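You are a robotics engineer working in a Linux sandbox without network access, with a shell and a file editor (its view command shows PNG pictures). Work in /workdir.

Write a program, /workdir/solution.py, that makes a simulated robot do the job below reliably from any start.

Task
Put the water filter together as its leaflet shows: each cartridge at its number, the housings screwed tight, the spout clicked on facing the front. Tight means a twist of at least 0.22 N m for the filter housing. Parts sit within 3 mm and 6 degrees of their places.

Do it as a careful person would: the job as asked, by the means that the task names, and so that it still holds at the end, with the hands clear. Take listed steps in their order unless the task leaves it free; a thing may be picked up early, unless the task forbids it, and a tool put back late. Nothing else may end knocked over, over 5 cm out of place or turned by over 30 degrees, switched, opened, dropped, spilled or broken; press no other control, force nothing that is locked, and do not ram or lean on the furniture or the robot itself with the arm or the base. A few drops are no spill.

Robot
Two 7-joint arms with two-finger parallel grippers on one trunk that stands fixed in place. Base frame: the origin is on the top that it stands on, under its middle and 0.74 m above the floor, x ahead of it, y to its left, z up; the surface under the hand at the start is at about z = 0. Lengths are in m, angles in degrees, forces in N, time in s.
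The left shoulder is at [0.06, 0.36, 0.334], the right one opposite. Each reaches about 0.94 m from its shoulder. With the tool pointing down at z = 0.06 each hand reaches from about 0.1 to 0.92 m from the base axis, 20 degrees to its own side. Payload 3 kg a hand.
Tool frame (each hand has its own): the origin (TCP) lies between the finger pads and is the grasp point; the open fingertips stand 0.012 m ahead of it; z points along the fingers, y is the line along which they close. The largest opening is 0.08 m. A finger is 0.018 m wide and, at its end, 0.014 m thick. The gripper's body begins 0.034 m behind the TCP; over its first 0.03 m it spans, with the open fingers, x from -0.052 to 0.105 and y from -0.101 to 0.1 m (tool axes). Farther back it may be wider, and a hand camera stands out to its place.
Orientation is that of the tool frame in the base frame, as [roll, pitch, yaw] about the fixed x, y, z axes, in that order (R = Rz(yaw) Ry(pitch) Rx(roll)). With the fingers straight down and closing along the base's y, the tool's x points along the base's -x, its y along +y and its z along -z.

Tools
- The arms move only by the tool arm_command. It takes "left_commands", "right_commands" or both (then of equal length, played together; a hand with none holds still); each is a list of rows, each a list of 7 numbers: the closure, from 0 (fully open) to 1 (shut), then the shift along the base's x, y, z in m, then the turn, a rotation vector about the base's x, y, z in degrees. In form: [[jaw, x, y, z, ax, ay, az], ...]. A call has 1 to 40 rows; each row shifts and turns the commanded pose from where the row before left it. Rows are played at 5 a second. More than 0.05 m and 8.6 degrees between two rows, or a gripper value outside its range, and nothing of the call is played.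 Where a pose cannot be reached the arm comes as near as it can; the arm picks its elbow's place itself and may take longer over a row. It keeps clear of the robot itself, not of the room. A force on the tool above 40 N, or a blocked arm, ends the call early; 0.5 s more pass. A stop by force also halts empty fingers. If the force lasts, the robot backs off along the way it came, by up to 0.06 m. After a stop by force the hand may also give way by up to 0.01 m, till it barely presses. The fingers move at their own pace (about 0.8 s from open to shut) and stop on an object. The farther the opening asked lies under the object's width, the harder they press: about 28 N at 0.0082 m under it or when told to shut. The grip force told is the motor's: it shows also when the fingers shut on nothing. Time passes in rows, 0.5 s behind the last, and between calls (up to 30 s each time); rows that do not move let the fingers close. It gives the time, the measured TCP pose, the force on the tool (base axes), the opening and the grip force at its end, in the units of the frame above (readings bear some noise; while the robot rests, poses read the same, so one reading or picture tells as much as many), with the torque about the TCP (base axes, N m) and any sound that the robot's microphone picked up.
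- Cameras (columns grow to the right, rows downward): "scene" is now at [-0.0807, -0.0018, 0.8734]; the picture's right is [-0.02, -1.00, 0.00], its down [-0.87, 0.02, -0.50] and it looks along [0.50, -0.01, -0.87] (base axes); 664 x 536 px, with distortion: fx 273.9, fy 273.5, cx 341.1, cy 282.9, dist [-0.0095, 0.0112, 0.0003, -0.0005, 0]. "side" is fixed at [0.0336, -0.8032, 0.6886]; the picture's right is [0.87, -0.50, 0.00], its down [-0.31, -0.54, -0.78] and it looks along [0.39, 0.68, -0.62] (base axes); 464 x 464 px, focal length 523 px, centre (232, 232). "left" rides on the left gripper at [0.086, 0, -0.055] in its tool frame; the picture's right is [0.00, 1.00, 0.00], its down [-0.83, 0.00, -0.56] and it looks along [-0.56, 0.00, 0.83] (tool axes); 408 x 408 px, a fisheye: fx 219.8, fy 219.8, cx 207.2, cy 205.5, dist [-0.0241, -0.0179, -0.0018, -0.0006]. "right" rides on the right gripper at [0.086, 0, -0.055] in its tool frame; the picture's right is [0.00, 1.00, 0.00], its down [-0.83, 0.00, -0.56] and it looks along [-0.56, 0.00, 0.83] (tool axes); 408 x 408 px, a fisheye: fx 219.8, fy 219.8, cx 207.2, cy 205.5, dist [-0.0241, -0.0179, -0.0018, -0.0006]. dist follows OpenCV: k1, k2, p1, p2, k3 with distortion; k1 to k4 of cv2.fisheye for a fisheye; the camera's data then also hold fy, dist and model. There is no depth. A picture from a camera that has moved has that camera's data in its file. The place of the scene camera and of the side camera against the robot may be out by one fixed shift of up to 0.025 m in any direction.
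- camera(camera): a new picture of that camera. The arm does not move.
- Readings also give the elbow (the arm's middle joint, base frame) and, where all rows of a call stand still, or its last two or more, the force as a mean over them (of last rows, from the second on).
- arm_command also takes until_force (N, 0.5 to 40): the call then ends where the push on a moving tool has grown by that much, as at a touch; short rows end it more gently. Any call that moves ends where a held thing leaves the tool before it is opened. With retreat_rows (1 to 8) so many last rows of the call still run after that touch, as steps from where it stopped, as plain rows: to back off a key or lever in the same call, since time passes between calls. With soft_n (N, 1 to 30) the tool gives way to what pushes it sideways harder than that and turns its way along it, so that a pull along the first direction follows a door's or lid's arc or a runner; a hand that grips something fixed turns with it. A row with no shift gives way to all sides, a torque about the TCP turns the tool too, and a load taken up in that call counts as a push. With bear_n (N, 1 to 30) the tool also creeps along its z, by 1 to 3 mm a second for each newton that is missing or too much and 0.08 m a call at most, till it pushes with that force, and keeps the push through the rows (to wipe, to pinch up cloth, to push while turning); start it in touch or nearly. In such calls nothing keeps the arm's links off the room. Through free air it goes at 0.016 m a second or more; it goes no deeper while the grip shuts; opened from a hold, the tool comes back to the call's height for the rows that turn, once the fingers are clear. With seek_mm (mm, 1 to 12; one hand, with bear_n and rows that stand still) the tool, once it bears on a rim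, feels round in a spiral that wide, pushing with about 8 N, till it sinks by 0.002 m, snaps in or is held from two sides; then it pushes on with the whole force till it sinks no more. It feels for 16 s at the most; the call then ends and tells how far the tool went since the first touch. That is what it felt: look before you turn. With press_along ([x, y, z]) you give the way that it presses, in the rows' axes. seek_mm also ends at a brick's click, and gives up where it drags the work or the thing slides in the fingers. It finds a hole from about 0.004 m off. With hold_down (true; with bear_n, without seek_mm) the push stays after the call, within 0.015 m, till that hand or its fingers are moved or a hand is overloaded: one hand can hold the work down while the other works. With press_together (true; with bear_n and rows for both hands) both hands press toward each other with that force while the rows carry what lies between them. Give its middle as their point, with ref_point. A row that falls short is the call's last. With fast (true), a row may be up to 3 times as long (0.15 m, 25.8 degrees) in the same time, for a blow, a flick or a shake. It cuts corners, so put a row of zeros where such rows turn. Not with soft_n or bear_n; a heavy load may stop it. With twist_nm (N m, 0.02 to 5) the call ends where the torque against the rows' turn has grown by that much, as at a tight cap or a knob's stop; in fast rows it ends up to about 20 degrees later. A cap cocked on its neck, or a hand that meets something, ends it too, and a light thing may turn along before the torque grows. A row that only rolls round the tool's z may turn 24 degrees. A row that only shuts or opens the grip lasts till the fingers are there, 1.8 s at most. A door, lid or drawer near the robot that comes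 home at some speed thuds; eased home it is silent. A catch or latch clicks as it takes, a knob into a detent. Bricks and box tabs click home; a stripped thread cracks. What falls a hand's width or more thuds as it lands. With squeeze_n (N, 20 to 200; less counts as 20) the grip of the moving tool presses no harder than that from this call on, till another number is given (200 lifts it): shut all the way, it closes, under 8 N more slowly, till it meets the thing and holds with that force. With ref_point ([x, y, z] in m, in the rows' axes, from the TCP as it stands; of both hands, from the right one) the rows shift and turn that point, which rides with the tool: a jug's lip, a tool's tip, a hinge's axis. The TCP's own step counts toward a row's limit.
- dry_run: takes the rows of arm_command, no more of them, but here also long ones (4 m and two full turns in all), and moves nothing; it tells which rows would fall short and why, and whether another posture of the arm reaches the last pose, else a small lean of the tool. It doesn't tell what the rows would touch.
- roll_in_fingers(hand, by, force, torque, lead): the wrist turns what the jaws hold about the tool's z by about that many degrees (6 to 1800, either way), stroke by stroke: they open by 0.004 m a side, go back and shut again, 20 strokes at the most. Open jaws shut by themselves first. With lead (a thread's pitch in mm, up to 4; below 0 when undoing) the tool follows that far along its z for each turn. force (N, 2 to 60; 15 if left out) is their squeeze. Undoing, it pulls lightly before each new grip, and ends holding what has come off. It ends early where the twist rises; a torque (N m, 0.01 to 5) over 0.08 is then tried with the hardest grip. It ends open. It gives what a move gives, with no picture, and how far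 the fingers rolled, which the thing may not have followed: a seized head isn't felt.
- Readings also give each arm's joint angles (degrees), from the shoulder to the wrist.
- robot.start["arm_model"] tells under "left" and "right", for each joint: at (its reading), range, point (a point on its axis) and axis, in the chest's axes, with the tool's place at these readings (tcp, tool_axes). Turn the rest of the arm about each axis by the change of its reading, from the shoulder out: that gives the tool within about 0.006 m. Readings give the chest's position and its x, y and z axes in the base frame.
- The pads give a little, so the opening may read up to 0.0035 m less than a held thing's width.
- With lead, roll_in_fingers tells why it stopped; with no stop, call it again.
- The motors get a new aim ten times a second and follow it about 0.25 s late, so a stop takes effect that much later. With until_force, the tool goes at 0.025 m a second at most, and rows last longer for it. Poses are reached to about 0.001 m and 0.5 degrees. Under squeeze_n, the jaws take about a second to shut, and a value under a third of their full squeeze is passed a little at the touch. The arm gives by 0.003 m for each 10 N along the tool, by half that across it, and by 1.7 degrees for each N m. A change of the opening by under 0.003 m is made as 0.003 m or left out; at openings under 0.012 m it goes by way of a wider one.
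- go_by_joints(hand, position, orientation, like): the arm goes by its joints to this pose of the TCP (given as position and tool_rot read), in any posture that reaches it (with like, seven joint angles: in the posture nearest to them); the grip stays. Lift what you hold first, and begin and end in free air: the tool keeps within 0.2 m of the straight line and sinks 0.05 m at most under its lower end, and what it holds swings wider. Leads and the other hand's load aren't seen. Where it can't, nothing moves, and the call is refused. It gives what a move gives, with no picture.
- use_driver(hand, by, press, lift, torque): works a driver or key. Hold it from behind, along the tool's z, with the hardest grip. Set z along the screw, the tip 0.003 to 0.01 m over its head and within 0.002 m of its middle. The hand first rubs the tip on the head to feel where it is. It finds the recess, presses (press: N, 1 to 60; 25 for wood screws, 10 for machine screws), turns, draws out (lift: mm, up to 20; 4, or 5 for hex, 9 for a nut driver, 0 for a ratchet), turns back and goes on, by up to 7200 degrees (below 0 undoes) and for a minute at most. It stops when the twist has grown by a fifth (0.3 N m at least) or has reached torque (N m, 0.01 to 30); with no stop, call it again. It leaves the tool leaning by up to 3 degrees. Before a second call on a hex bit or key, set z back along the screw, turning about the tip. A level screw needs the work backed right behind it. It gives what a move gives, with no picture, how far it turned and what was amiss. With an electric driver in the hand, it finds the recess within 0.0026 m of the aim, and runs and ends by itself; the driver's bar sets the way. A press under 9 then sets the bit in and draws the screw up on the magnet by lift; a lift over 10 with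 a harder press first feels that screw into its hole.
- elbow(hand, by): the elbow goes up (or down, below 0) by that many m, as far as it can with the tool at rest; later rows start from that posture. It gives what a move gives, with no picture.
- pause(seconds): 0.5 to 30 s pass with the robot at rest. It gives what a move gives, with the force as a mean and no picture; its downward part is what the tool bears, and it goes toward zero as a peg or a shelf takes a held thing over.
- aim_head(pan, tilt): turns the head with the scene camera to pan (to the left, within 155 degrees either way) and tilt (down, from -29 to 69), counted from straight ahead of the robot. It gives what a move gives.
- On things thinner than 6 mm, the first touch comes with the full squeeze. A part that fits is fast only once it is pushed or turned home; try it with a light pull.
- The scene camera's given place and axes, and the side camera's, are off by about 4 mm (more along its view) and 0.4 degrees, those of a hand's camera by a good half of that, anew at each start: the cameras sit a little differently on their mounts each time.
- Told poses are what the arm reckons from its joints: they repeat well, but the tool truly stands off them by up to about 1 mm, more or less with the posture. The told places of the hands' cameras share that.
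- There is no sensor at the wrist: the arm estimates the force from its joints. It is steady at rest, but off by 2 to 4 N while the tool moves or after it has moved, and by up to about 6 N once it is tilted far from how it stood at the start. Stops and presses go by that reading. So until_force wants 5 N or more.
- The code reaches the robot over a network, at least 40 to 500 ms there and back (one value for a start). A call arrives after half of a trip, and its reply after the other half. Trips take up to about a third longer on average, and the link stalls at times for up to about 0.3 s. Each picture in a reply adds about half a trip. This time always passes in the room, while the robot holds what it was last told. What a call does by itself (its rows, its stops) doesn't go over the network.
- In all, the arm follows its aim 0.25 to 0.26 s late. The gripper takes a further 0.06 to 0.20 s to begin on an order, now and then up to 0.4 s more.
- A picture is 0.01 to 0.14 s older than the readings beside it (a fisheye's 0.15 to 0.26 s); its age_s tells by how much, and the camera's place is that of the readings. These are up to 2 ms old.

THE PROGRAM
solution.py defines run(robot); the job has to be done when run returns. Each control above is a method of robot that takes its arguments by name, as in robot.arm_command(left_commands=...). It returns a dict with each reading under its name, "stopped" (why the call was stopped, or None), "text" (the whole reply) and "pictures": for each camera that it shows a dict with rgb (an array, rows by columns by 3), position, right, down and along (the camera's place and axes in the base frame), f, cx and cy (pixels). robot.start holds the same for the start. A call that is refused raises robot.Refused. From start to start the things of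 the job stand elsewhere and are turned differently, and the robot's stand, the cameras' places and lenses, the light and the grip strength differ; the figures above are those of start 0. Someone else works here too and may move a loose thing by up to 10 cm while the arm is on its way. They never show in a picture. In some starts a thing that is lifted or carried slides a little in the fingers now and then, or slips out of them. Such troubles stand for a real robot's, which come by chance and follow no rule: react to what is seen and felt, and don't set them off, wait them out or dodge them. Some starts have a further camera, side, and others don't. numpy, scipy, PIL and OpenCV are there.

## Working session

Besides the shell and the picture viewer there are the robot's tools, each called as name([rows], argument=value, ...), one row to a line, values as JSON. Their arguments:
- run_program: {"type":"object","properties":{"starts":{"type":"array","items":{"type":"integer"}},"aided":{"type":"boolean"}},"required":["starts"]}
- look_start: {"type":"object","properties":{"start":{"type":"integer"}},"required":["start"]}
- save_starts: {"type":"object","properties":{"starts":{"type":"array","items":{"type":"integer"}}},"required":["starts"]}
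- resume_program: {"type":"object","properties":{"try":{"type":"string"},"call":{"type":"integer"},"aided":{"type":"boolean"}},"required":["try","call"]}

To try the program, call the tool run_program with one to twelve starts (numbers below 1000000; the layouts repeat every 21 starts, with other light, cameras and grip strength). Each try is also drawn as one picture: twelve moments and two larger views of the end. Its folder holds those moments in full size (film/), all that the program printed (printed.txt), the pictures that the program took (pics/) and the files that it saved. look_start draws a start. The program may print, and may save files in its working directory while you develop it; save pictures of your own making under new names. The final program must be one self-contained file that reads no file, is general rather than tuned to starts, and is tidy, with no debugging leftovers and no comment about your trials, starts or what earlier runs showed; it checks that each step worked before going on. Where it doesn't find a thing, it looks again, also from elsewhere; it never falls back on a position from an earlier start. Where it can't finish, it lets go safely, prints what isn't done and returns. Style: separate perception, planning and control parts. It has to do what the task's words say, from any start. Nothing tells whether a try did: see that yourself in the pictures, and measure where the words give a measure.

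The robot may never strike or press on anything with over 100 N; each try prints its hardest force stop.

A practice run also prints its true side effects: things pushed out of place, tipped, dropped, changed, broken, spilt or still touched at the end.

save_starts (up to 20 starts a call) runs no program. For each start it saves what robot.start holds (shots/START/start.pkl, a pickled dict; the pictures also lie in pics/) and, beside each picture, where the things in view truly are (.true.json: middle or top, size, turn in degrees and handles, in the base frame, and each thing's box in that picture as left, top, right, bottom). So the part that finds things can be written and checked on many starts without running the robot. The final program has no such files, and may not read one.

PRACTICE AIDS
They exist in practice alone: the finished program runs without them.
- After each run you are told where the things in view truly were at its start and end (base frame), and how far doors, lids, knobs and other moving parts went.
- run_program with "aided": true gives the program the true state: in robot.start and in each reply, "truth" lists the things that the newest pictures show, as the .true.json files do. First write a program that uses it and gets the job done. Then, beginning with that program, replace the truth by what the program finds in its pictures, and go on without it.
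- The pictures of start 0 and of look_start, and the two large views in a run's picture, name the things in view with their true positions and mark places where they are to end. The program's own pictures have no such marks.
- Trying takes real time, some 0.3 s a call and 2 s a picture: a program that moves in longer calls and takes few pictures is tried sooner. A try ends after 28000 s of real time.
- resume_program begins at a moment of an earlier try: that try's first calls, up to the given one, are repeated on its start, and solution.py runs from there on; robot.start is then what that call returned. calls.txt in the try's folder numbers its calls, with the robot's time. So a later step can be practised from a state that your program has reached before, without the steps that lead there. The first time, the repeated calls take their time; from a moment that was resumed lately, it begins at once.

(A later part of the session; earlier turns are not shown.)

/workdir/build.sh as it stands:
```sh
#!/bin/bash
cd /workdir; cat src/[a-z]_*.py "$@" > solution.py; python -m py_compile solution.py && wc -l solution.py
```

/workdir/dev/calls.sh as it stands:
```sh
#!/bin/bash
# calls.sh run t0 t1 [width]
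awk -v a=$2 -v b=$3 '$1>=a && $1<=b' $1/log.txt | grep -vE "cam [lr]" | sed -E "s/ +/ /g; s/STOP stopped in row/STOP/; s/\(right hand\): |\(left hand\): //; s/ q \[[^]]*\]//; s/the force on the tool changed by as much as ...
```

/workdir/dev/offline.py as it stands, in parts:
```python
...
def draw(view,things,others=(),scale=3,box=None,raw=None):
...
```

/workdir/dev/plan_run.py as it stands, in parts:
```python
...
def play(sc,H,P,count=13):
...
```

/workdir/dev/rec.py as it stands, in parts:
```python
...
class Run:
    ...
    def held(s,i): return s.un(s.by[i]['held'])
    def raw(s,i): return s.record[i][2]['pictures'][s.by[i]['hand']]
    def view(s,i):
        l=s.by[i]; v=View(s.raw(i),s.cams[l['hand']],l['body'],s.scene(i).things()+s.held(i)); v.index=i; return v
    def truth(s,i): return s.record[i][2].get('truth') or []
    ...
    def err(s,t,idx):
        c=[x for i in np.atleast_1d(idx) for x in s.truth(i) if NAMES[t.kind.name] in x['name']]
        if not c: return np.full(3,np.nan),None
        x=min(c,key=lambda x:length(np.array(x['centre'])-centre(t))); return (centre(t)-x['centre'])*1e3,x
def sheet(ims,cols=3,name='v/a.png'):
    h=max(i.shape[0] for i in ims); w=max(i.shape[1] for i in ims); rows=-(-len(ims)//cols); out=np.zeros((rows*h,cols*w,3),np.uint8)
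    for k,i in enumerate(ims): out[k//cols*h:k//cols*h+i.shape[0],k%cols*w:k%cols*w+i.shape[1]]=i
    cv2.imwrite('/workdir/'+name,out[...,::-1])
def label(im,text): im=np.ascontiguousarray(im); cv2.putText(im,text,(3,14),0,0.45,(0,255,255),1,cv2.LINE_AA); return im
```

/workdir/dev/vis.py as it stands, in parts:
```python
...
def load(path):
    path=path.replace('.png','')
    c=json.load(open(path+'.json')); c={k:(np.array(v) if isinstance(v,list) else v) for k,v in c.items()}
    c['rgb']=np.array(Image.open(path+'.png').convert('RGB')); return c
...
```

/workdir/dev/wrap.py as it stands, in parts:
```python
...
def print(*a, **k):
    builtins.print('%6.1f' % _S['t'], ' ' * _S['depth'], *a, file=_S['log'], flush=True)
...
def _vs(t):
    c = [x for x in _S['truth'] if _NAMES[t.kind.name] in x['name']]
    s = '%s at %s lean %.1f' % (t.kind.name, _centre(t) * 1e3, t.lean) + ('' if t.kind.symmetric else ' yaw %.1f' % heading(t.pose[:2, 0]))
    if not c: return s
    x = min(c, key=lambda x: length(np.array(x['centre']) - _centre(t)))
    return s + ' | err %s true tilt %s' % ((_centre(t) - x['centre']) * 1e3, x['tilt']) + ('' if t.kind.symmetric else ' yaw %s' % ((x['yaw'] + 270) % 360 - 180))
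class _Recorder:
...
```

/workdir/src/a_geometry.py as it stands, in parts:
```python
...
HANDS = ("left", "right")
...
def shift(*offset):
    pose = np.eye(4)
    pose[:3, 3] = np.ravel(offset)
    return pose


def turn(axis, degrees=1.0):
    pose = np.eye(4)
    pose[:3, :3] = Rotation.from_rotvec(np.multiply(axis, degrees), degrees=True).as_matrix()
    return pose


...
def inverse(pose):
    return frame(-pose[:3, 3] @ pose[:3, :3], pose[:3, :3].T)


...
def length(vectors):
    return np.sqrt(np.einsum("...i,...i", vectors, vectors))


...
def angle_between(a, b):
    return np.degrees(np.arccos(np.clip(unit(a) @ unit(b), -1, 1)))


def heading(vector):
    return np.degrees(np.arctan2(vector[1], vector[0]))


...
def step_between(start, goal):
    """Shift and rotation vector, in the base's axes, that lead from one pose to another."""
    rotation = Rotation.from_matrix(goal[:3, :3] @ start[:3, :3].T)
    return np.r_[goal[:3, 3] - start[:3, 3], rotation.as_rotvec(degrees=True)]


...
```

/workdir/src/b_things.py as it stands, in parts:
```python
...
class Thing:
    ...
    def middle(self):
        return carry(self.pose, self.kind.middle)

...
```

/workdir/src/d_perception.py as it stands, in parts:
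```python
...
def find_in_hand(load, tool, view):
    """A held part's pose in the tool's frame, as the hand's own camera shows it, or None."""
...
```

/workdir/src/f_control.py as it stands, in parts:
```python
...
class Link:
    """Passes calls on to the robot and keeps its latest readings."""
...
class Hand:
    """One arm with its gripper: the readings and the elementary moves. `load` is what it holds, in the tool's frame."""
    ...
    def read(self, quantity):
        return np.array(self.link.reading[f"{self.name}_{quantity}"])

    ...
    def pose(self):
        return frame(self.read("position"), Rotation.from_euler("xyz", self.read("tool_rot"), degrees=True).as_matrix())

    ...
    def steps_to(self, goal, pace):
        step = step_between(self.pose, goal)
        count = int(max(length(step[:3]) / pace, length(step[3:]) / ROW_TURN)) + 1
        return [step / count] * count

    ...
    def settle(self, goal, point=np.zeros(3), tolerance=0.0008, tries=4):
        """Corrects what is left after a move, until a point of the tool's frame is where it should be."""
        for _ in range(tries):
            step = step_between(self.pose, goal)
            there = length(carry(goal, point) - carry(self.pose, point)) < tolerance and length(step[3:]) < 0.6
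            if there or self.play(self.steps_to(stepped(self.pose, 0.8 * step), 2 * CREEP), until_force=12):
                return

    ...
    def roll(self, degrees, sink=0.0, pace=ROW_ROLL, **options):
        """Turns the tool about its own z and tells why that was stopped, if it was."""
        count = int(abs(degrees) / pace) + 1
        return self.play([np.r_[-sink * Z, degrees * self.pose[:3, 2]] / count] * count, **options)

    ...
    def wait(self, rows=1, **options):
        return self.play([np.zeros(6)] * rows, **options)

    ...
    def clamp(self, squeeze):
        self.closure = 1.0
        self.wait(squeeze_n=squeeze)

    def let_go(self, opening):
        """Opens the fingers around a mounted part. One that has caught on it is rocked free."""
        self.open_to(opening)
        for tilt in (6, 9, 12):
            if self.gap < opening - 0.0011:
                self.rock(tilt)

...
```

```bash
cd /workdir && export OPENBLAS_NUM_THREADS=1 && cat > /tmp/a.py <<'E'
exec(open('/workdir/dev/rec.py').read())
ims=[]
for run,idx in (('037_start10',(603,606,608)),('037_start2',(635,638,640))):
    R=Run('runs/'+run)
    for i in idx:
        v=R.view(i); h=R.held(i)[0]; tool=R.by[i]['tool']
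        f=find_in_hand(Thing(h.kind,inverse(tool)@h.pose),tool,v); t=Thing(h.kind,tool@f.pose)
        e,x=R.err(t,i); print(run,i,e,heading(t.pose[:2,0]),(x['yaw']+270)%360-180)
        ims.append(label(draw(v,[t],scale=3,box=(t.middle[None],70) if 0 else (np.array([t.middle]),70),raw=R.raw(i)['rgb']) if 0 else draw(v,[t],scale=3,box=([t.middle],70),raw=R.raw(i)['rgb']),str(i)))
sheet(ims,3)
E
python /tmp/a.py
```

```text
037_start10 603 [-4.034  0.965 -0.557] -55.45662679640074 -64.0Traceback (most recent call last):
  File "/tmp/a.py", line 9, in <module>
    ims.append(label(draw(v,[t],scale=3,box=(t.middle[None],70) if 0 else (np.array([t.middle]),70),raw=R.raw(i)['rgb']) if 0 else draw(v,[t],scale=3,box=([t.middle],70),raw=R.raw(i)['rgb']),str(i)))
                                                                                                                                   ~~~~^^^^^^^^^^^^^^^^^^^^^^^^^^^^^^^^^^^^^^^^^^^^^^^^^^^^^^^
  File "<string>", line 30, in draw
IndexError: index 1 is out of bounds for axis 0 with size 1
```

```bash
cd /workdir && export OPENBLAS_NUM_THREADS=1 && sed -i 's/^        ims.append.*/        ims.append(label(draw(v,[t],scale=3,box=(t.middle,70),raw=R.raw(i)["rgb"]),str(i)))/' /tmp/a.py && python /tmp/a.py; for r in runs/037_*; do grep -E "check_load.*spout|inspect.*spout" $r/log.txt | sed -E "s/ +/ /g; s/.*spout at [^]]*\]//" | head -8 | tr '\n' ';' | sed 's/true tilt/tt/g; s/([0-9.]*s)//g'; echo; done
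```

```text
037_start10 603 [-4.034  0.965 -0.557] -55.45662679640074 -64.0
037_start10 606 [-1.974 -2.046 -0.051] -0.17767429795276135 -8.0
037_start10 608 [-2.295 -2.206 -0.106] -0.1373885872551629 -8.0
037_start2 635 [ 1.356 -1.911 -1.294] 31.023528500917582 25.0
037_start2 638 [ 1.179 -0.904 -4.838] -5.393313553947928 -6.0
037_start2 640 [ 0.658 -0.005 -3.539] -1.1764267871872882 -2.0
 lean 0.8 yaw -36.0 | err [-0.1 0.8 -1.2] tt 1 yaw -38.0 ; lean 0.5 yaw -0.1 | err [-1.7 0.5 -1.5] tt 1 yaw -2.0 ; lean 0.3 yaw -0.2 | err [-0.6 0.1 -1.7] tt 1 yaw -2.0 ; lean 0.7 yaw -2.8 | err [ 0.9 -0.9 1.7] tt 0 yaw -2.0 ;
 lean 0.7 yaw -55.5 | err [-4. 1. -0.6] tt 1 yaw -64.0 ; lean 0.4 yaw -0.2 | err [-2. -2. -0.1] tt 1 yaw -8.0 ; lean 0.3 yaw -0.1 | err [-2.3 -2.2 -0.1] tt 1 yaw -8.0 ; lean 0.4 yaw -7.2 | err [-0.4 -0.9 1.2] tt 0 yaw -8.0 ; lean 0.4 yaw -8.2 | err [-1. -1. 2.4] tt 0 yaw -8.0 ; lean 0.8 yaw -8.8 | err [-2.4 -0. 1.7] tt 0 yaw -8.0 ; lean 3.8 yaw -7.3 | err [-1.3 -1.3 1.2] tt 0 yaw -8.0 ; lean 1.0 yaw -7.6 | err [-0.5 -1.8 -0.2] tt 0 yaw -8.0 ;
 lean 94.7 yaw -3.9 | err [0.3 0.5 4.2] tt 95 yaw -126.0 ; lean 95.0 yaw -149.5 | err [ 1. -0.1 1.4] tt 94 yaw 94.0 ; lean 94.6 yaw -157.8 | err [ 0.6 -2. 0. ] tt 95 yaw 83.0 ; lean 0.2 yaw 30.6 | err [-0. 0.5 -0.1] tt 0 yaw 30.0 ; lean 0.8 yaw 31.0 | err [ 1.4 -1.9 -1.3] tt 1 yaw 25.0 ; lean 0.3 yaw -5.4 | err [ 1.2 -0.9 -4.8] tt 1 yaw -6.0 ; lean 0.3 yaw -1.2 | err [ 0.7 -0. -3.5] tt 1 yaw -2.0 ; lean 1.6 yaw 9.2 | err [-1.2 -0.6 -0.3] tt 0 yaw 10.0 ;
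 lean 0.4 yaw -64.2 | err [ 0.2 0.8 -1.8] tt 1 yaw -64.0 ; lean 0.4 yaw 0.3 | err [-1.2 0.7 0. ] tt 0 yaw 1.0 ; lean 0.3 yaw -0.1 | err [-1. 0.2 -1.2] tt 1 yaw 0.0 ; lean 0.9 yaw 4.7 | err [-0.3 -2.3 -3.3] tt 0 yaw 1.0 ;
 lean 0.3 yaw -83.6 | err [-0.4 0.9 -0.2] tt 1 yaw -83.0 ; lean 0.4 yaw 0.6 | err [-0.8 0. -0.1] tt 1 yaw 0.0 ; lean 0.3 yaw -0.5 | err [-0.8 0.6 -0. ] tt 0 yaw 0.0 ; lean 1.7 yaw -0.4 | err [-1.4 1.1 0.7] tt 0 yaw 0.0 ;
 lean 0.1 yaw -99.2 | err [-3.1 -0.3 -2.5] tt 1 yaw -107.0 ; lean 0.2 yaw 153.5 | err [ 1.7 4.8 -2.3] tt 1 yaw 143.0 ; lean 0.1 yaw 140.6 | err [ 2.5 2.1 -0.7] tt 1 yaw 131.0 ; lean 0.2 yaw -9.4 | err [ 0. 0.4 -2.1] tt 0 yaw -9.0 ; lean 0.6 yaw -0.6 | err [0.2 0.3 0.4] tt 1 yaw 0.0 ; lean 3.2 yaw -0.7 | err [ 0.1 -0.6 2.4] tt 0 yaw 0.0 ;
```

View /workdir/v/a.png

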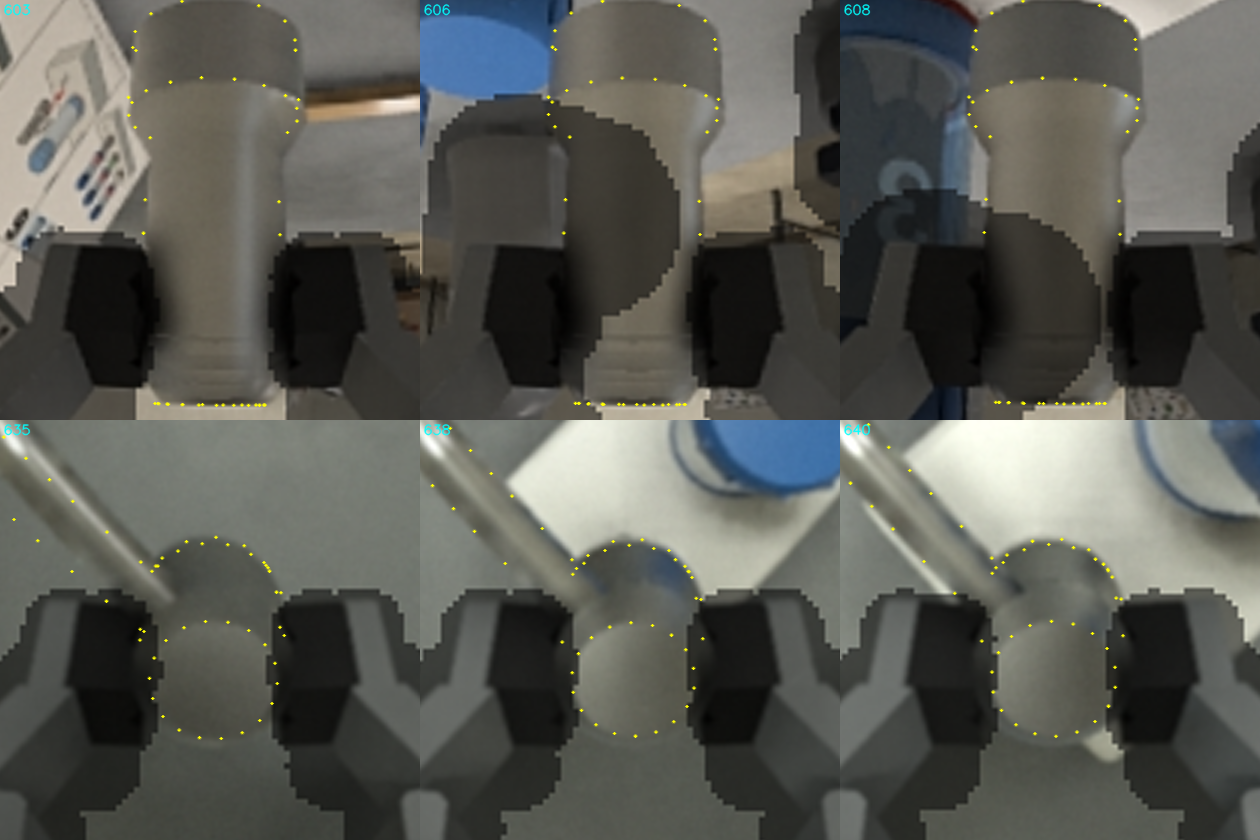

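```bash
cd /workdir && export OPENBLAS_NUM_THREADS=1 && cat > dev/an_screw.py <<'E'
import sys,pickle,numpy as np,glob
for run in sys.argv[1:]:
    rec=pickle.load(open(run+'/record.pkl','rb'))[0]; out=[]
    for i,(n,k,r) in enumerate(rec):
        if n=='arm_command' and 'twist_nm' in k and not isinstance(r,str):
            h='left' if 'left_commands' in k else 'right'; nx=rec[i+1][2]
            if isinstance(nx,str) or h+'_finger_gap' not in nx: continue
            want=(1-rec[i+1][1][h+'_commands'][0][0])*80
            s='%.1f'%(r[h+'_finger_gap']*1e3)
            if r['stopped']: s+='S(%.2f)'%r[h+'_moment'][2]
            if nx[h+'_finger_gap']*1e3<want-1.1 and want>55: s+='!CAUGHT%.1f'%(nx[h+'_finger_gap']*1e3)
            if nx['stopped']: s+='!!'+nx['stopped'].split('limit at')[-1][:6]
            out.append(s)
    print(run,'grip %.0f'%r.get(h+'_grip_force',0) if 0 else '',' '.join(out))
E
python dev/an_screw.py runs/037_*; cat > /tmp/a.py <<'E'
exec(open('/workdir/dev/rec.py').read())
for run in sorted(glob.glob('runs/02[2-6]_*')+glob.glob('runs/037_*')):
    if not os.path.exists(run+'/record.pkl'): continue
    try: R=Run(run)
    except Exception as e: continue
    ls=[l for l in R.looks if l['stack'] and l['stack'][-1]=='pick_up spout']
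    for a,b in zip(ls,ls[1:]):
        if b['held'] and not a['held']:
            ta=[x for x in R.truth(a['index']) if 'spout' in x['name']]; tb=[x for x in R.truth(b['index']) if 'spout' in x['name']]
            if ta and tb and ta[0]['tilt']<10:
                T=b['tool']; cl=heading(T[:2,1]); h=b['hand']
                print(run,'tilt %.0f'%angle_between(-T[:3,2],Z),'closing line vs tube before %.0f after %.0f'%((cl-ta[0]['yaw']-90)%180,(cl-tb[0]['yaw']-90)%180),'gap %.1f'%(b['readings'][h+'_finger_gap']*1e3),'z %.0f'%(T[2,3]*1e3-150))
E
python /tmp/a.py
```

```text
runs/037_start0  51.9 51.9 51.5 52.0 51.0S(-0.52) 52.0S(-0.38) 51.2 51.9 51.9 51.5 51.9S(0.05) 51.2S(-0.11) 51.9 51.2 52.0 51.3 51.5S(-0.14) 51.9S(-0.60)
runs/037_start10  51.7 51.2 52.0 51.2 52.0S(-0.57) 51.2S(-0.59) 52.0 51.5 51.5 52.0 51.7S(-0.27) 51.7S(-0.30) 51.2 51.5 50.7 51.5 50.7S(-0.51) 51.5S(-0.51)
runs/037_start2  51.5 51.7 52.0 51.0 51.7S(-0.52) 51.0S(-0.89) 52.0 51.5 51.5 52.0 51.0S(-0.91) 51.7S(-0.69) 51.5 51.5 52.0 51.0 52.0S(-0.58) 51.0S(-0.52)
runs/037_start5  51.1 51.9 51.4 51.8 51.8S(-0.73) 51.7S(-0.20) 51.7 51.9 51.0 51.9 51.1S(0.07) 51.9S(-0.84) 51.2 51.9 51.2 51.9 51.2S(0.12) 51.9S(-0.69)
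runs/037_start7  51.8 51.0 52.0 51.5 51.7S(-0.71) 51.1S(-0.44) 52.0 51.0 51.8 51.6 51.4S(-0.34) 51.6S(-0.69) 51.8 51.4 52.0 51.2 51.6S(-0.79)!CAUGHT58.9!! 78 N  51.1S(-0.59)
runs/037_start8  52.0 51.0 52.0 51.3 51.7S(-0.18) 51.0S(0.14) 52.0 51.3 51.7 51.7 51.0S(-0.41) 52.0S(-0.74) 51.3 51.7 51.7 51.3 52.0S(-1.03) 51.0S(-0.47)
runs/024_start0 tilt 40 closing line vs tube before 45 after 51 gap 21.1 z 50
runs/026_start3 tilt 25 closing line vs tube before 58 after 58 gap 22.1 z 52
runs/026_start5 tilt 0 closing line vs tube before 133 after 125 gap 21.8 z 53
runs/037_start0 tilt 25 closing line vs tube before 45 after 47 gap 21.3 z 51
runs/037_start10 tilt 25 closing line vs tube before 46 after 53 gap 21.6 z 51
runs/037_start2 tilt 40 closing line vs tube before 45 after 49 gap 20.8 z 51
runs/037_start5 tilt 40 closing line vs tube before 42 after 53 gap 21.0 z 50
runs/037_start7 tilt 25 closing line vs tube before 45 after 51 gap 21.1 z 51
runs/037_start8 tilt 25 closing line vs tube before 44 after 50 gap 21.1 z 52
runs/037_start8 tilt 40 closing line vs tube before 44 after 52 gap 20.7 z 51
```

```bash
cd /workdir && export OPENBLAS_NUM_THREADS=1 && python dev/an_screw.py runs/024_* runs/026_* 2>&1 | cut -c1-400; grep -hE "passed its limit" runs/02[2-6]*/log.txt | sed -E "s/ +/ /g; s/\(the readings.*//; s/stopped in row//; s/the force on the tool passed its//" | cut -c1-230; cat dev/x2.py | head -60
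```

```text
runs/024_start0  51.9 51.0 51.9 51.9 51.2 51.9 52.0 51.9 52.0 51.2S(-0.22)!!stoppe 51.0S(-0.31)!!stoppe 51.0S(-0.41) 51.2 51.9 52.0 51.9 51.2S(-0.17)!!stoppe 51.2S(-0.39)!!stoppe 51.2S(-0.30) 51.5 51.5S(0.22) 51.5 51.9 51.9 51.0S(0.14)!!stoppe 51.0S(-0.24)!!stoppe 51.2S(0.08)
runs/024_start1  50.8 51.6 51.0 51.6 51.3 51.3 51.6 51.0 51.6 50.8 51.6 51.0 51.6 51.3 51.6 51.6 51.0 51.6
runs/024_start5  51.8 51.1 51.7 51.9 51.9 51.5 51.1 51.7 51.1 51.5S(-0.32)!!stoppe 51.5S(0.45)!!stoppe 51.5S(0.22)
runs/026_start1  51.6 51.6 51.6 51.3 51.0S(-0.52)!!stoppe 51.0S(-0.52)!!stoppe 51.0S(-0.37) 51.0 51.6 51.6 51.0 50.8S(-0.02)!!stoppe 50.8S(-0.04)!!stoppe 50.8S(-0.44) 52.1 51.3 51.6 52.1 51.3S(-0.17)!!stoppe 51.3S(0.08)!!stoppe 51.3S(0.00)
runs/026_start2  51.5 51.2 51.7 52.0 50.7S(-0.50)!!stoppe 50.7S(-0.63)!!stoppe 50.7S(-0.72) 50.7 51.2 51.5 50.7 50.7S(-0.17)!!stoppe 50.7S(-0.03)!!stoppe 50.7S(-0.69)
runs/026_start3  51.9 51.9 51.0 52.1 51.9S(-0.68)!! 40 N  51.7S(0.02)!! 41 N  51.7S(0.52)!CAUGHT61.3!! 67 N  51.7 51.9 51.9 51.2S(-0.34)!!stoppe 51.0S(0.03)!!stoppe 51.0S(0.07) 51.2S(-0.05) 51.2 52.1 51.7S(-0.14) 51.7 51.7 51.0 51.4S(-0.67)!!stoppe 51.4S(-0.11)!!stoppe 51.4S(-0.13)
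runs/026_start4  
runs/026_start5  51.0 51.5 51.7 51.9 51.1S(-0.06)!!stoppe 51.0S(-0.22)!!stoppe 51.0S(-0.44) 51.7 51.5 51.9 51.1 51.8S(-0.91)!!stoppe 51.8S(0.19)!!stoppe 51.8S(-0.45)!CAUGHT61.3
runs/026_start6  
 954.5 . #595 arm r 16 x [ 0. 0. -30. 0. 0. 0.] {'until_force': 38} -> [ 366.4 -233.8 112.8] [ 180. -0.2 -135.3] F [-1.9 1.1 -0.1] Mz -0.01 gap 0.7 0.0 STOP  8 (right hand):  limit at 44 N 
 236.8 . #147 arm l 1 x [ 0. 0. -1. 0. 0. 0.] -> [319.5 30.9 66.4] [ 180. 0. -172.7] F [1.3 0.4 2.5] Mz -0.08 gap 35.9 0.1 STOP  1 (left hand):  limit at 40 N 
 736.5 . #496 arm r 16 x [ 0. 0. -30. 0. 0. 0.] {'until_force': 38} -> [318.4 213.5 163. ] [179.9 -0.1 -90.1] F [ 0.1 -0.3 -0.6] Mz 0.09 gap 0.3 0.1 STOP  11 (right hand):  limit at 43 N 
 872.8 . #584 arm r 1 x [-0.3 -0.8 -3.7 -0.4 0.3 0.1] -> [317.8 214.6 237.3] [-180. -0.9 -119.5] F [ 1.2 -1.7 1.1] Mz 0.07 gap 51.3 32.2 STOP  1 (right hand):  limit at 43 N 
 494.6 . #320 arm r 6 x [ 0. 0. -10. 0. 0. 0.] {'until_force': 9} -> [320.3 62.9 145.4] [-179.7 0.2 -90.4] F [-6.4 3.5 -1.4] Mz -0.06 gap 51.1 37.4 STOP  5 (right hand):  limit at 40 N 
 245.3 . #146 arm r 1 x [ 0. 0. -1. 0. 0. 0.] -> [270.4 -68.1 66.4] [180. 0. -90.7] F [-0.9 0.5 3.6] Mz 0.05 gap 35.9 0.1 STOP  1 (right hand):  limit at 40 N 
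 783.7 . #438 arm r 9 x [ 0. 0. 0. -0.1 -0. -16. ] {'twist_nm': 0.4} -> [269.9 114.3 136.3] [-180. 0.1 18.8] F [ 0. -7.2 7. ] Mz 0.02 gap 51.7 42.0 STOP  4 (right hand):  limit at 40 N 
 784.7 . #439 arm r 9 x [ 0. 0. 0. -0. -0. -16.] {'twist_nm': 0.4} -> [269.8 110.8 136.2] [179.9 0.1 19. ] F [-0.9 -7.5 5.2] Mz 0.52 gap 51.7 41.9 STOP  2 (right hand):  limit at 41 N 
 787.3 . #440 arm r 1 x [0. 0. 0. 0. 0. 0.] -> [271.4 102.3 136.1] [-179.7 0.3 19.1] F [ 3.5 -9.9 3.9] Mz 0.3 gap 61.3 0.0 STOP  1 (right hand):  limit at 67 N 
 178.1 . #93 arm l 3 x [-0.7 0.2 -8.3 0.5 0.1 0. ] -> [435.8 210.3 30. ] [-179. 0.1 179.9] F [0.6 0. 4.3] Mz 0.01 gap 14.0 0.7 STOP  3 (left hand):  limit at 45 N 
 180.4 . #95 arm l 3 x [-0.7 0.6 -8.3 0.7 0.2 0.1] -> [435.8 209.8 30. ] [-179.3 0.1 179.8] F [ 0. -2.2 4.6] Mz 0.01 gap 14.2 0.1 STOP  3 (left hand):  limit at 50 N 
 200.2 . #106 arm l 3 x [-0.6 -0.2 -8.5 0.6 -0.1 0. ] -> [423.5 215. 30.2] [179. -0.4 -30. ] F [ 1.7 -1.4 3.9] Mz 0.09 gap 14.0 0.3 STOP  2 (left hand):  limit at 46 N 
 202.6 . #108 arm l 3 x [-0.9 0. -8.6 0.5 -0.1 0. ] -> [423.9 214.1 30. ] [179.2 -0.4 -29.9] F [ 0. -0.4 4.3] Mz -0.14 gap 14.2 0.7 STOP  2 (left hand):  limit at 47 N 
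 275.0 . #159 arm l 3 x [-1. 0.5 -8.2 0.6 0.7 0. ] -> [452.9 216.5 29.6] [178.4 0.1 44.9] F [ 1.1 -1.3 2.7] Mz 0.04 gap 14.0 0.1 STOP  3 (left hand):  limit at 43 N 
 277.4 . #161 arm l 3 x [-1.8 0.8 -8.2 0.4 0.6 0.1] -> [452.9 216.4 29.7] [178.7 0.3 44.9] F [ 1.1 -1.1 3.6] Mz 0.02 gap 14.0 0.1 STOP  3 (left hand):  limit at 42 N 
 291.3 . #170 arm l 6 x [ 0.4 -0.4 -33.4 -0.2 -0.3 0.4] -> [412.6 223.8 29.9] [-179.4 0.6 120. ] F [-1.1 0. 5.1] Mz -0.1 gap 14.2 0.3 STOP  6 (left hand):  limit at 49 N 
 291.3 ring 3: the left hand was stopped:  6 (left hand):  limit at 49 N 


def run(robot):
    link = Link(robot); hand = Hand("right", link); hand.closure = 1 - 0.063 / 0.08
    def show(tag):
        rep = link.call("camera", camera="right"); p = hand.pose[:3, 3]
        x = min((x for x in rep["truth"] if "housing" in x["name"]), key=lambda x: length((x["centre"] - p)[:2]))
        b = [x for x in rep["truth"] if "base" in x["name"]]
        print(tag, "tool", (p * 1e3).round(1), hand.read("tool_rot"), "gap", hand.gap, "F", hand.read("ft_force"), hand.read("moment")[2], "housing", x["centre"], x["yaw"], [(x["centre"], x["yaw"]) for x in b])
    print(hand.feel_down(0.012, 30, 0.001)); show("down")
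    ay = hand.pose[:3, 1]; O = np.zeros(3)
    for s in (1, -1, -1, 1):
        print(hand.play([np.r_[O, s * 1.5 * ay]] * 4)); show("pitch")
    print(hand.play([np.r_[0.001 * Z, 0, 0, 0]] * 12, until_force=10)); show("up")
```

```bash
cd /workdir && export OPENBLAS_NUM_THREADS=1 && cat > dev/an_tight.py <<'E'
import sys; a=sys.argv[1:]; sys.argv=sys.argv[:1]
exec(open('/workdir/dev/rec.py').read())
for run in a:
    R=Run(run); out=[]
    for l in R.looks:
        if l['stack'] and l['stack'][-1].startswith('screw'):
            i=l['index']; p=l['tool'][:2,3]; h=l['hand']; turned=[]; last=None
            near=lambda j:[x for x in (R.record[j][2].get('truth') or [] if not isinstance(R.record[j][2],str) else []) if 'housing' in x['name'] and length(np.array(x['centre'][:2])-p)<0.01 and x['centre'][2]>0.08]
            y0=near(i)[0]['yaw'] if near(i) else None; seq=[]; grip=0
            for j in range(i+1,len(R.record)):
                n,k,r=R.record[j]
                if isinstance(r,str): continue
                if n=='arm_command' and 'twist_nm' in k:
                    grip=r[h+'_grip_force']
                    if near(j) and y0 is not None: seq.append('%d%s'%((y0-near(j)[0]['yaw']+180)%360-180,'S' if r['stopped'] else ''))
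                if n=='go_by_joints': break
            fin=[near(j) for j in range(j,len(R.record)) if near(j)]
            out.append('grip %.0f %s final %s'%(grip,' '.join(seq[-3:]),fin and y0 is not None and (y0-fin[-1][0]['yaw']+180)%360-180))
    print(run,' | '.join(out))
E
python dev/an_tight.py runs/037_* runs/024_start1 runs/026_start1
```

```text
runs/037_start0 grip 28 -143 6S 5S final 5.0 | grip 27 -144 3S 7S final 7.0 | grip 28 -143 3S 6S final 6.0
runs/037_start10 grip 39 -144 10S 9S final 9.0 | grip 40 -144 9S 10S final 9.0 | grip 40 -141 13S 14S final 14.0
runs/037_start2 grip 43 -144 6S 7S final 8.0 | grip 44 -144 8S 9S final 9.0 | grip 43 -145 5S 7S final 7.0
runs/037_start5 grip 40 -143 9S 4S final 4.0 | grip 41 -143 10S 10S final 10.0 | grip 41 -142 10S 9S final 9.0
runs/037_start7 grip 39 -143 6S 8S final 8.0 | grip 38 -143 4S 8S final 8.0 | grip 39 -143 7S 9S final 9.0
runs/037_start8 grip 40 -144 5S 9S final 9.0 | grip 41 -142 5S 8S final 8.0 | grip 38 -143 8S 4S final 4.0
runs/024_start1 
runs/026_start1 grip 32 10S 10S 10S final 10.0 | grip 30 5S 9S 10S final 10.0 | grip 33 10S 10S 10S final 10.0
```

```bash
cd /workdir && export OPENBLAS_NUM_THREADS=1 && cat > /tmp/a.py <<'E'
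import sys; a=sys.argv[1:]; sys.argv=sys.argv[:1]
exec(open('/workdir/dev/rec.py').read())
for run,which in (('037_start5',0),('037_start8',2),('037_start0',0),('037_start0',1)):
    R=Run('runs/'+run); l=[l for l in R.looks if l['stack'] and l['stack'][-1].startswith('screw')][which]
    i=l['index']; p=l['tool'][:2,3]; h=l['hand']; on=False; print(run,which)
    near=lambda j:[x for x in (R.record[j][2].get('truth') or []) if 'housing' in x['name'] and length(np.array(x['centre'][:2])-p)<0.01 and x['centre'][2]>0.08]
    y0=near(i)[0]['yaw']
    for j in range(i+1,len(R.record)):
        n,k,r=R.record[j]
        if n=='go_by_joints': break
        if 'twist_nm' in k and r['stopped']: on=True
        if on:
            rows=np.array(k[h+'_commands']); b=[x for x in r.get('truth') or [] if 'base' in x['name']]
            print(' ',j,len(rows),'rz %.0f'%rows[:,6].sum(),'yaw %.1f'%r[h+'_tool_rot'][2],'gap %.1f'%(r[h+'_finger_gap']*1e3),'Mz',r[h+'_moment'][2],'past',near(j) and (y0-near(j)[0]['yaw']+180)%360-180,b and b[0]['yaw'],(r['stopped'] or '')[:18], (r['stopped'] or '')[30:200] if 'twist_nm' in k and run=='037_start5' else '')
E
python /tmp/a.py
```

```text
037_start5 0
  365 40 rz -234 yaw 89.2 gap 51.8 Mz -0.73 past 9.0 -90.0 stopped in row 27   the torque grew by the amount asked; the commanded pose is now the measured one
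  366 1 rz 0 yaw 89.3 gap 62.9 Mz 0.1 past 9.0 -90.0  
  367 8 rz 151 yaw -118.5 gap 62.9 Mz 0.09 past 9.0 -90.0  
  368 1 rz -1 yaw -120.0 gap 62.9 Mz 0.05 past 9.0 -90.0  
  369 1 rz 0 yaw -120.0 gap 51.9 Mz -0.08 past 9.0 -90.0  
  370 40 rz -234 yaw -120.3 gap 51.7 Mz -0.2 past 4.0 -90.0 stopped in row 2 ( the torque grew by the amount asked; the commanded pose is now the measured one
  371 1 rz 0 yaw -120.3 gap 62.6 Mz 0.15 past 4.0 -90.0  
  372 13 rz 0 yaw -119.8 gap 62.6 Mz 0.08 past 4.0 -90.0  
037_start8 2
  513 40 rz -234 yaw 58.7 gap 52.0 Mz -1.03 past 8.0 -90.0 stopped in row 27  
  514 1 rz 0 yaw 60.3 gap 62.9 Mz -0.14 past 8.0 -90.0  
  515 8 rz 151 yaw -148.1 gap 62.9 Mz -0.18 past 8.0 -90.0  
  516 1 rz -2 yaw -150.0 gap 62.9 Mz -0.15 past 8.0 -90.0  
  517 1 rz 0 yaw -150.2 gap 51.7 Mz -0.15 past 8.0 -90.0  
  518 40 rz -234 yaw -151.2 gap 51.0 Mz -0.47 past 4.0 -90.0 stopped in row 2 ( 
  519 1 rz 0 yaw -151.0 gap 63.2 Mz -0.17 past 4.0 -90.0  
  520 13 rz 1 yaw -149.6 gap 63.2 Mz -0.33 past 4.0 -90.0  
037_start0 0
  379 40 rz -234 yaw -88.5 gap 51.0 Mz -0.52 past 6.0 -90.0 stopped in row 26  
  380 1 rz 0 yaw -87.9 gap 63.1 Mz 0.01 past 6.0 -90.0  
  381 8 rz 149 yaw 61.3 gap 63.1 Mz -0.01 past 6.0 -90.0  
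  382 1 rz -1 yaw 59.9 gap 63.1 Mz 0.04 past 6.0 -90.0  
  383 1 rz 0 yaw 60.0 gap 51.9 Mz -0.22 past 6.0 -90.0  
  384 40 rz -234 yaw 59.0 gap 52.0 Mz -0.38 past 5.0 -90.0 stopped in row 2 ( 
  385 1 rz 0 yaw 59.6 gap 63.1 Mz 0.05 past 5.0 -90.0  
  386 13 rz 0 yaw 60.0 gap 63.1 Mz 0.0 past 5.0 -90.0  
037_start0 1
  443 40 rz -234 yaw 59.1 gap 51.9 Mz 0.05 past 3.0 -90.0 stopped in row 28  
  444 1 rz 0 yaw 59.6 gap 62.9 Mz 0.14 past 3.0 -90.0  
  445 8 rz 150 yaw -149.8 gap 62.9 Mz 0.04 past 3.0 -90.0  
  446 1 rz -0 yaw -150.3 gap 62.9 Mz 0.14 past 3.0 -90.0  
  447 1 rz 0 yaw -150.3 gap 51.2 Mz -0.02 past 3.0 -90.0  
  448 40 rz -234 yaw -156.3 gap 51.2 Mz -0.11 past 7.0 -90.0 stopped in row 3 ( 
  449 1 rz 0 yaw -155.8 gap 63.1 Mz 0.1 past 7.0 -90.0  
  450 13 rz 6 yaw -150.3 gap 63.1 Mz 0.08 past 7.0 -90.0  
```

```bash
cd /workdir && dev/calls.sh runs/037_start5 0 9999 120 | grep -E "#36[2-5] " ; cat > dev/x3.py <<'E'


def run(robot):
    link = Link(robot); name = min(HANDS, key=lambda h: robot.start[h + "_position"][2]); hand = Hand(name, link)
    tool = hand.pose; rng = np.random.default_rng(1); log = open("x.txt", "w")
    def past():
        x = [x for x in link.reading["truth"] if "housing" in x["name"] and length((x["centre"] - hand.pose[:3, 3])[:2]) < 0.015]
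        return x[0]["yaw"] if x else np.nan
    y0 = past() - 144
    def state(): return "past %3.0f yaw %6.1f gap %.1f Mz %5.2f" % ((y0 - past() + 180) % 360 - 180, hand.read("tool_rot")[2], hand.gap * 1e3, hand.read("moment")[2])
    def say(*a): print(*a, file=log, flush=True)
    def release():
        before = state(); hand.closure = 1 - 0.063 / 0.08; stop = hand.wait()
        caught = hand.gap < 0.0619
        text = before + " -> " + state() + (" CAUGHT" if caught else "") + (" SPIKE " + stop.split("limit at")[-1][:6] if stop else "")
        if caught or stop: hand.let_go(0.063)
        return text
    def goto(angle):
        goal = tool @ turn(Z, angle); hand.play(hand.steps_to(goal, 0.01) if 0 else [np.r_[goal[:3, 3] - hand.pose[:3, 3], step_between(hand.pose, goal)[3:] @ hand.pose[:3, 2] * hand.pose[:3, 2]] / 9] * 9); hand.settle(goal)
    hand.clamp(40); hand.roll(130, 0.001, 10); say(state())
    for k in range(22):
        hand.play([np.r_[0, 0, 0, 0, 0, -1.0]] * 2 + [np.zeros(6)] * 3); say("step", state())
    say("open", release())
    for cycle in range(64):
        variant = cycle % 4
        goto(rng.uniform(70, 93)); hand.clamp(40); hand.roll(-rng.uniform(50, 62), 0, 10); a = release()
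        goto(rng.uniform(0, 23)); hand.clamp(40 if variant < 3 else 28)
        stop = hand.roll(120, 0.0005, 6, twist_nm=0.45); b = state()
        if variant == 1: hand.roll(14, 0, 1.5)
        if variant == 2: hand.roll(14, 0, 1.5); hand.play([np.r_[0, 0, 0, 0, 0, 1.0]]); hand.clamp(20)
        if variant == 3: hand.roll(24, 0, 1.5)
        say("V", variant, "stop" if stop else "none", b, "|", release(), "| free", a)
    print("done", link.sounds)
E
./build.sh dev/x3.py
```

```text
 593.7 . #362 arm l 1 x [0] -> [320.9 62. 137.3] [180. 0. 5.7] F [1.1 -2.7 -1.3] Mz 0.14 gap 62.9 0.1 
 596.8 . #363 arm l 12 x [0. 0. -0.3 -0. 0. 234.1] -> [320.2 62.7 137.6] [179.9 -0.1 -119.9] F [-0.1 -3. -3.2] Mz 0.05 g
 598.3 . #364 arm l 1 x [0] {squeeze_n: 40} -> [320.2 62.7 137.6] [179.9 -0.1 -120.2] F [-0.2 -2.9 -3.2] Mz 0.11 gap 51.
 604.4 . #365 arm l 40 x [0. 0. -1.9 -0.6 -0.1 -234.] {twist_nm: 0.45} -> [319.9 61.4 136.5] [180. -0.2 89.2] F [-0.8 -2
2089 solution.py
```

resume_program(try="037_start5", call=363, aided=true)

```text
start 5: the program ran to its end; ended at 2033 s after 697 calls; force stops 0; side effects: none; picture: runs/038_start5/film.png
truly, at the start (base frame, m): sealing ring middle [0.327, 0.199, 0.021], turned -91.0 degrees; sediment cartridge middle [0.413, 0.285, 0.048], turned -106.0 degrees; end cap middle [0.241, -0.348, 0.007], turned 11.0 degrees; sealing ring middle [0.399, 0.198, 0.021], turned -91.0 degrees; carbon cartridge middle [0.236, 0.307, 0.048], turned 165.0 degrees; end cap middle [0.187, -0.227, 0.007], turned 93.0 degrees; sealing ring middle [0.471, 0.197, 0.021], turned -91.0 degrees; block cartridge middle [0.332, 0.479, 0.048], turned 36.0 degrees; end cap middle [0.218, -0.506, 0.007], turned 27.0 degrees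; filter housing middle [0.299, -0.277, 0.052], turned -105.0 degrees; filter housing middle [0.387, -0.263, 0.052], turned -87.0 degrees; filter housing middle [0.518, -0.205, 0.026], turned 15.0 degrees; filter spout middle [0.485, -0.11, 0.031], turned -143.0 degrees; filter leaflet middle [0.641, 0.067, 0.133], turned -91.0 degrees; seal rest middle [0.399, 0.198, 0.009], turned -91.0 degrees
truly, at the end (base frame, m): sealing ring middle [0.299, -0.142, 0.041], turned -84.0 degrees; sediment cartridge middle [0.255, 0.032, 0.086], turned -138.0 degrees; end cap middle [0.277, -0.055, 0.132], turned 86.0 degrees; sealing ring middle [0.277, -0.055, 0.041], turned -49.0 degrees; carbon cartridge middle [0.277, -0.055, 0.086], turned -167.0 degrees; end cap middle [0.301, -0.142, 0.132], turned 121.0 degrees; sealing ring middle [0.256, 0.032, 0.04], turned -107.0 degrees; block cartridge middle [0.3, -0.142, 0.086], turned -87.0 degrees; end cap middle [0.255, 0.033, 0.132], turned 100.0 degrees; filter housing middle [0.299, -0.277, 0.052], turned -105.0 degrees; filter housing middle [0.256, 0.033, 0.095], turned -37.0 degrees; filter housing middle [0.518, -0.205, 0.026], turned 15.0 degrees; filter spout middle [0.485, -0.11, 0.031], turned -143.0 degrees; water filter base middle [0.281, -0.069, 0.03], turned -76.0 degrees; seal rest middle [0.399, 0.198, 0.009], turned -91.0 degrees; filter leaflet middle [0.641, 0.067, 0.133], turned -91.0 degrees
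done
```

```bash
cd /workdir && head -24 runs/038_start5/x.txt | sed -E 's/ +/ /g' | cut -c1-100 | paste - - ; for v in 0 1 2 3; do grep "^V $v" runs/038_start5/x.txt | sed -E 's/ yaw +[-0-9.]+//g; s/past +//g; s/gap //g; s/Mz +//g; s/ +/ /g' | head -9; done; grep -c CAUGHT runs/038_start5/x.txt; grep -n -E "CAUGHT|SPIKE" runs/038_start5/x.txt | cut -c1-200
```

```text
past -13 yaw 109.3 gap 51.8 Mz 0.12	step past -11 yaw 107.6 gap 51.8 Mz 0.00
step past -9 yaw 105.5 gap 51.8 Mz 0.10	step past -7 yaw 103.5 gap 51.8 Mz 0.11
step past -5 yaw 101.5 gap 51.8 Mz 0.20	step past -3 yaw 99.3 gap 51.8 Mz 0.12
step past -1 yaw 97.5 gap 51.8 Mz 0.03	step past 1 yaw 95.6 gap 51.8 Mz 0.16
step past 3 yaw 93.7 gap 51.8 Mz 0.27	step past 4 yaw 92.3 gap 51.8 Mz 0.44
step past 6 yaw 90.6 gap 51.8 Mz 0.69	step past 7 yaw 89.1 gap 51.8 Mz 0.98
step past 8 yaw 87.5 gap 51.9 Mz 1.06	step past 8 yaw 85.5 gap 51.9 Mz 1.13
step past 8 yaw 83.4 gap 51.9 Mz 0.88	step past 9 yaw 81.4 gap 51.9 Mz 1.17
step past 9 yaw 79.4 gap 51.9 Mz 1.02	step past 9 yaw 77.1 gap 51.7 Mz 0.62
step past 9 yaw 75.0 gap 51.5 Mz 0.43	step past 9 yaw 72.8 gap 51.2 Mz 0.34
step past 9 yaw 71.3 gap 51.0 Mz 1.05	step past 9 yaw 69.3 gap 51.2 Mz 1.04
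step past 10 yaw 68.2 gap 51.4 Mz 1.65	open past 10 yaw 68.2 gap 51.4 Mz 1.65 -> past 10 yaw 68.2 gap 63.4 Mz 0.16
V 0 stop 8 51.5 -0.59 | 8 51.5 -0.59 -> 8 62.4 0.20 | free 9 51.7 -0.55 -> 9 62.6 0.14
V 0 none nan 0.0 0.08 | nan 0.0 0.08 -> nan 62.7 0.09 | free nan 0.0 0.11 -> nan 63.1 0.12
V 0 none nan 0.0 0.06 | nan 0.0 0.06 -> nan 63.0 0.09 | free nan 0.0 0.11 -> nan 63.1 0.11
V 0 none nan 0.0 0.01 | nan 0.0 0.01 -> nan 62.2 0.06 | free nan 0.0 0.20 -> nan 63.4 0.18
V 0 none nan 0.0 0.00 | nan 0.0 0.00 -> nan 62.7 0.03 | free nan 0.0 0.04 -> nan 63.1 0.00
V 0 none nan 0.0 0.21 | nan 0.0 0.21 -> nan 62.4 0.12 | free nan 0.0 0.14 -> nan 62.4 0.15
V 0 none nan 0.0 0.23 | nan 0.0 0.23 -> nan 62.9 0.23 | free nan 0.0 0.00 -> nan 63.4 0.00
V 0 none nan 0.0 0.13 | nan 0.0 0.13 -> nan 62.9 0.15 | free nan 0.0 0.17 -> nan 63.1 0.16
V 0 none nan 0.0 0.16 | nan 0.0 0.16 -> nan 62.4 0.19 | free nan 0.0 0.15 -> nan 62.7 0.15
V 1 none nan 0.0 0.21 | nan 0.0 0.30 -> nan 61.5 -0.13 CAUGHT | free nan 0.0 -0.16 -> nan 62.9 -0.16
V 1 none nan 0.0 0.13 | nan 0.0 0.19 -> nan 62.9 0.21 | free nan 0.0 0.05 -> nan 63.4 0.06
V 1 none nan 0.0 0.03 | nan 0.0 0.10 -> nan 63.3 0.10 | free nan 0.0 0.09 -> nan 62.6 0.11
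V 1 none nan 0.0 0.13 | nan 0.0 0.04 -> nan 63.1 0.04 | free nan 0.0 0.13 -> nan 63.4 0.14
V 1 none nan 0.0 0.05 | nan 0.0 0.11 -> nan 63.4 0.15 | free nan 0.0 0.11 -> nan 63.4 0.10
V 1 none nan 0.0 0.09 | nan 0.0 0.13 -> nan 62.4 0.15 | free nan 0.0 0.08 -> nan 62.6 0.09
V 1 none nan 0.0 0.12 | nan 0.0 0.17 -> nan 62.6 0.17 | free nan 0.0 0.20 -> nan 63.4 0.21
V 1 none nan 0.0 0.13 | nan 0.0 0.13 -> nan 62.9 0.11 | free nan 0.0 0.04 -> nan 63.1 0.05
V 1 none nan 0.0 0.11 | nan 0.0 0.10 -> nan 63.3 0.09 | free nan 0.0 0.04 -> nan 63.1 0.05
V 2 none nan 0.0 0.14 | nan 0.0 0.09 -> nan 61.7 0.01 CAUGHT | free nan 0.0 0.05 -> nan 62.7 0.06
V 2 none nan 0.0 0.09 | nan 0.0 0.01 -> nan 63.4 0.02 | free nan 0.0 0.15 -> nan 63.1 0.16
V 2 none nan 0.0 0.16 | nan 0.0 0.14 -> nan 63.3 0.14 | free nan 0.0 0.16 -> nan 62.6 0.18
V 2 none nan 0.0 0.06 | nan 0.0 0.10 -> nan 63.4 0.10 | free nan 0.0 0.12 -> nan 63.1 0.12
V 2 none nan 0.0 0.18 | nan 0.0 0.07 -> nan 62.9 0.05 | free nan 0.0 0.22 -> nan 63.1 0.14
V 2 none nan 0.0 0.08 | nan 0.0 0.26 -> nan 63.1 0.26 | free nan 0.0 0.22 -> nan 62.4 0.22
V 2 none nan 0.0 0.16 | nan 0.0 0.19 -> nan 62.6 0.19 | free nan 0.0 0.07 -> nan 62.4 0.08
V 2 none nan 0.0 0.11 | nan 0.0 0.12 -> nan 63.1 0.09 | free nan 0.0 0.15 -> nan 62.7 0.16
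V 2 none nan 0.0 0.08 | nan 0.0 0.06 -> nan 63.4 0.06 | free nan 0.0 0.16 -> nan 63.4 0.14
V 3 none nan 0.0 0.13 | nan 0.0 0.09 -> nan 62.9 0.09 | free nan 0.0 0.01 -> nan 62.6 0.03
V 3 none nan 0.0 0.13 | nan 0.0 0.01 -> nan 62.6 0.01 | free nan 0.0 0.09 -> nan 63.4 0.09
V 3 none nan 0.0 0.15 | nan 0.0 0.19 -> nan 63.1 0.19 | free nan 0.0 0.13 -> nan 62.7 0.13
V 3 none nan 0.0 0.07 | nan 0.0 0.04 -> nan 63.1 0.04 | free nan 0.0 0.12 -> nan 63.3 0.11
V 3 none nan 0.0 0.20 | nan 0.0 0.10 -> nan 63.3 0.10 | free nan 0.0 0.08 -> nan 62.9 0.09
V 3 none nan 0.4 0.29 | nan 0.4 0.12 -> nan 62.7 0.11 | free nan 0.0 0.18 -> nan 62.6 0.18
V 3 none nan 0.0 0.18 | nan 0.0 0.11 -> nan 63.1 0.03 | free nan 0.0 0.12 -> nan 62.6 0.12
V 3 none nan 0.3 0.03 | nan 0.3 0.07 -> nan 62.6 0.07 | free nan 0.0 0.24 -> nan 63.1 0.24
V 3 none nan 0.0 0.12 | nan 0.0 0.14 -> nan 62.9 0.14 | free nan 0.0 0.20 -> nan 63.4 0.20
2
26:V 1 none past nan yaw  111.9 gap 0.0 Mz  0.21 | past nan yaw   98.0 gap 0.0 Mz  0.30 -> past nan yaw   98.5 gap 61.5 Mz -0.13 CAUGHT | free past nan yaw -157.3 gap 0.0 Mz -0.16 -> past nan yaw -157
27:V 2 none past nan yaw  107.3 gap 0.0 Mz  0.14 | past nan yaw   94.4 gap 0.0 Mz  0.09 -> past nan yaw   94.9 gap 61.7 Mz  0.01 CAUGHT | free past nan yaw -154.6 gap 0.0 Mz  0.05 -> past nan yaw -154
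```

```bash
cd /workdir && grep -E "heard|sound" runs/037_start*/log.txt | grep -iE "snap|click" | sed -E "s/ +/ /g; s/->.*(\{'[a-z ]*heard)/\1/; s/->.*heard/ heard/" | cut -c1-170 | head -14; cat > dev/x3.py <<'E'


def run(robot):
    link = Link(robot); hand = Hand("right", link); hand.closure = 1.0
    def state(tag):
        t = link.reading["truth"]; x = [x for x in t if "spout" in x["name"]]; b = [x for x in t if "base" in x["name"]]
        print(tag, [(x["centre"], x["yaw"]) for x in x + b], hand.read("position"), hand.read("tool_rot")[2], hand.gap, hand.read("ft_force"), hand.read("moment")[2], link.sounds)
    axis = np.array([0.3186, -0.083, 0.089]); state("start")
    for step in (3, 3, 3, 3, 3, -5, -5, -5, -5, -5):
        goal = shift(axis) @ turn(Z, step) @ shift(-axis) @ hand.pose
        hand.play([step_between(hand.pose, goal) / 2] * 2 + [np.zeros(6)] * 3); state(step)
    for k in range(7):
        hand.play([np.r_[0.001 * Z, 0, 0, 0]] * 2 + [np.zeros(6)] * 3); state("up")
E
./build.sh dev/x3.py
```

```text
runs/037_start0/log.txt: 979.2 . #548 arm r 5 x [0. 0. 0. 0. 0. 0.] {'bear_n': 12, 'seek_mm': 4, 'press_along': [0, 0, -1]}  heard': 'snap'}
runs/037_start10/log.txt:1076.5 . #611 arm r 5 x [0. 0. 0. 0. 0. 0.] {'bear_n': 12, 'seek_mm': 4, 'press_along': [0, 0, -1]}  heard': 'snap'}
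runs/037_start2/log.txt:1200.7 . #656 arm l 16 x [ 0. 0. -30. 0. 0. 0.] {'until_force': 33} {'heard': 'snap'}
runs/037_start5/log.txt:1210.8 . #645 arm r 6 x [ 0. 0. -11.3 0. 0. 0. ] {'until_force': 23} {'heard': 'snap'}
runs/037_start7/log.txt:1078.9 . #629 arm l 7 x [ 0. 0. -13.7 0. 0. 0. ] {'until_force': 23} {'heard': 'snap'}
runs/037_start8/log.txt: 991.5 . #571 arm r 7 x [ 0. 0. -13.6 0. 0. 0. ] {'until_force': 23} {'heard': 'snap'}
2069 solution.py
```

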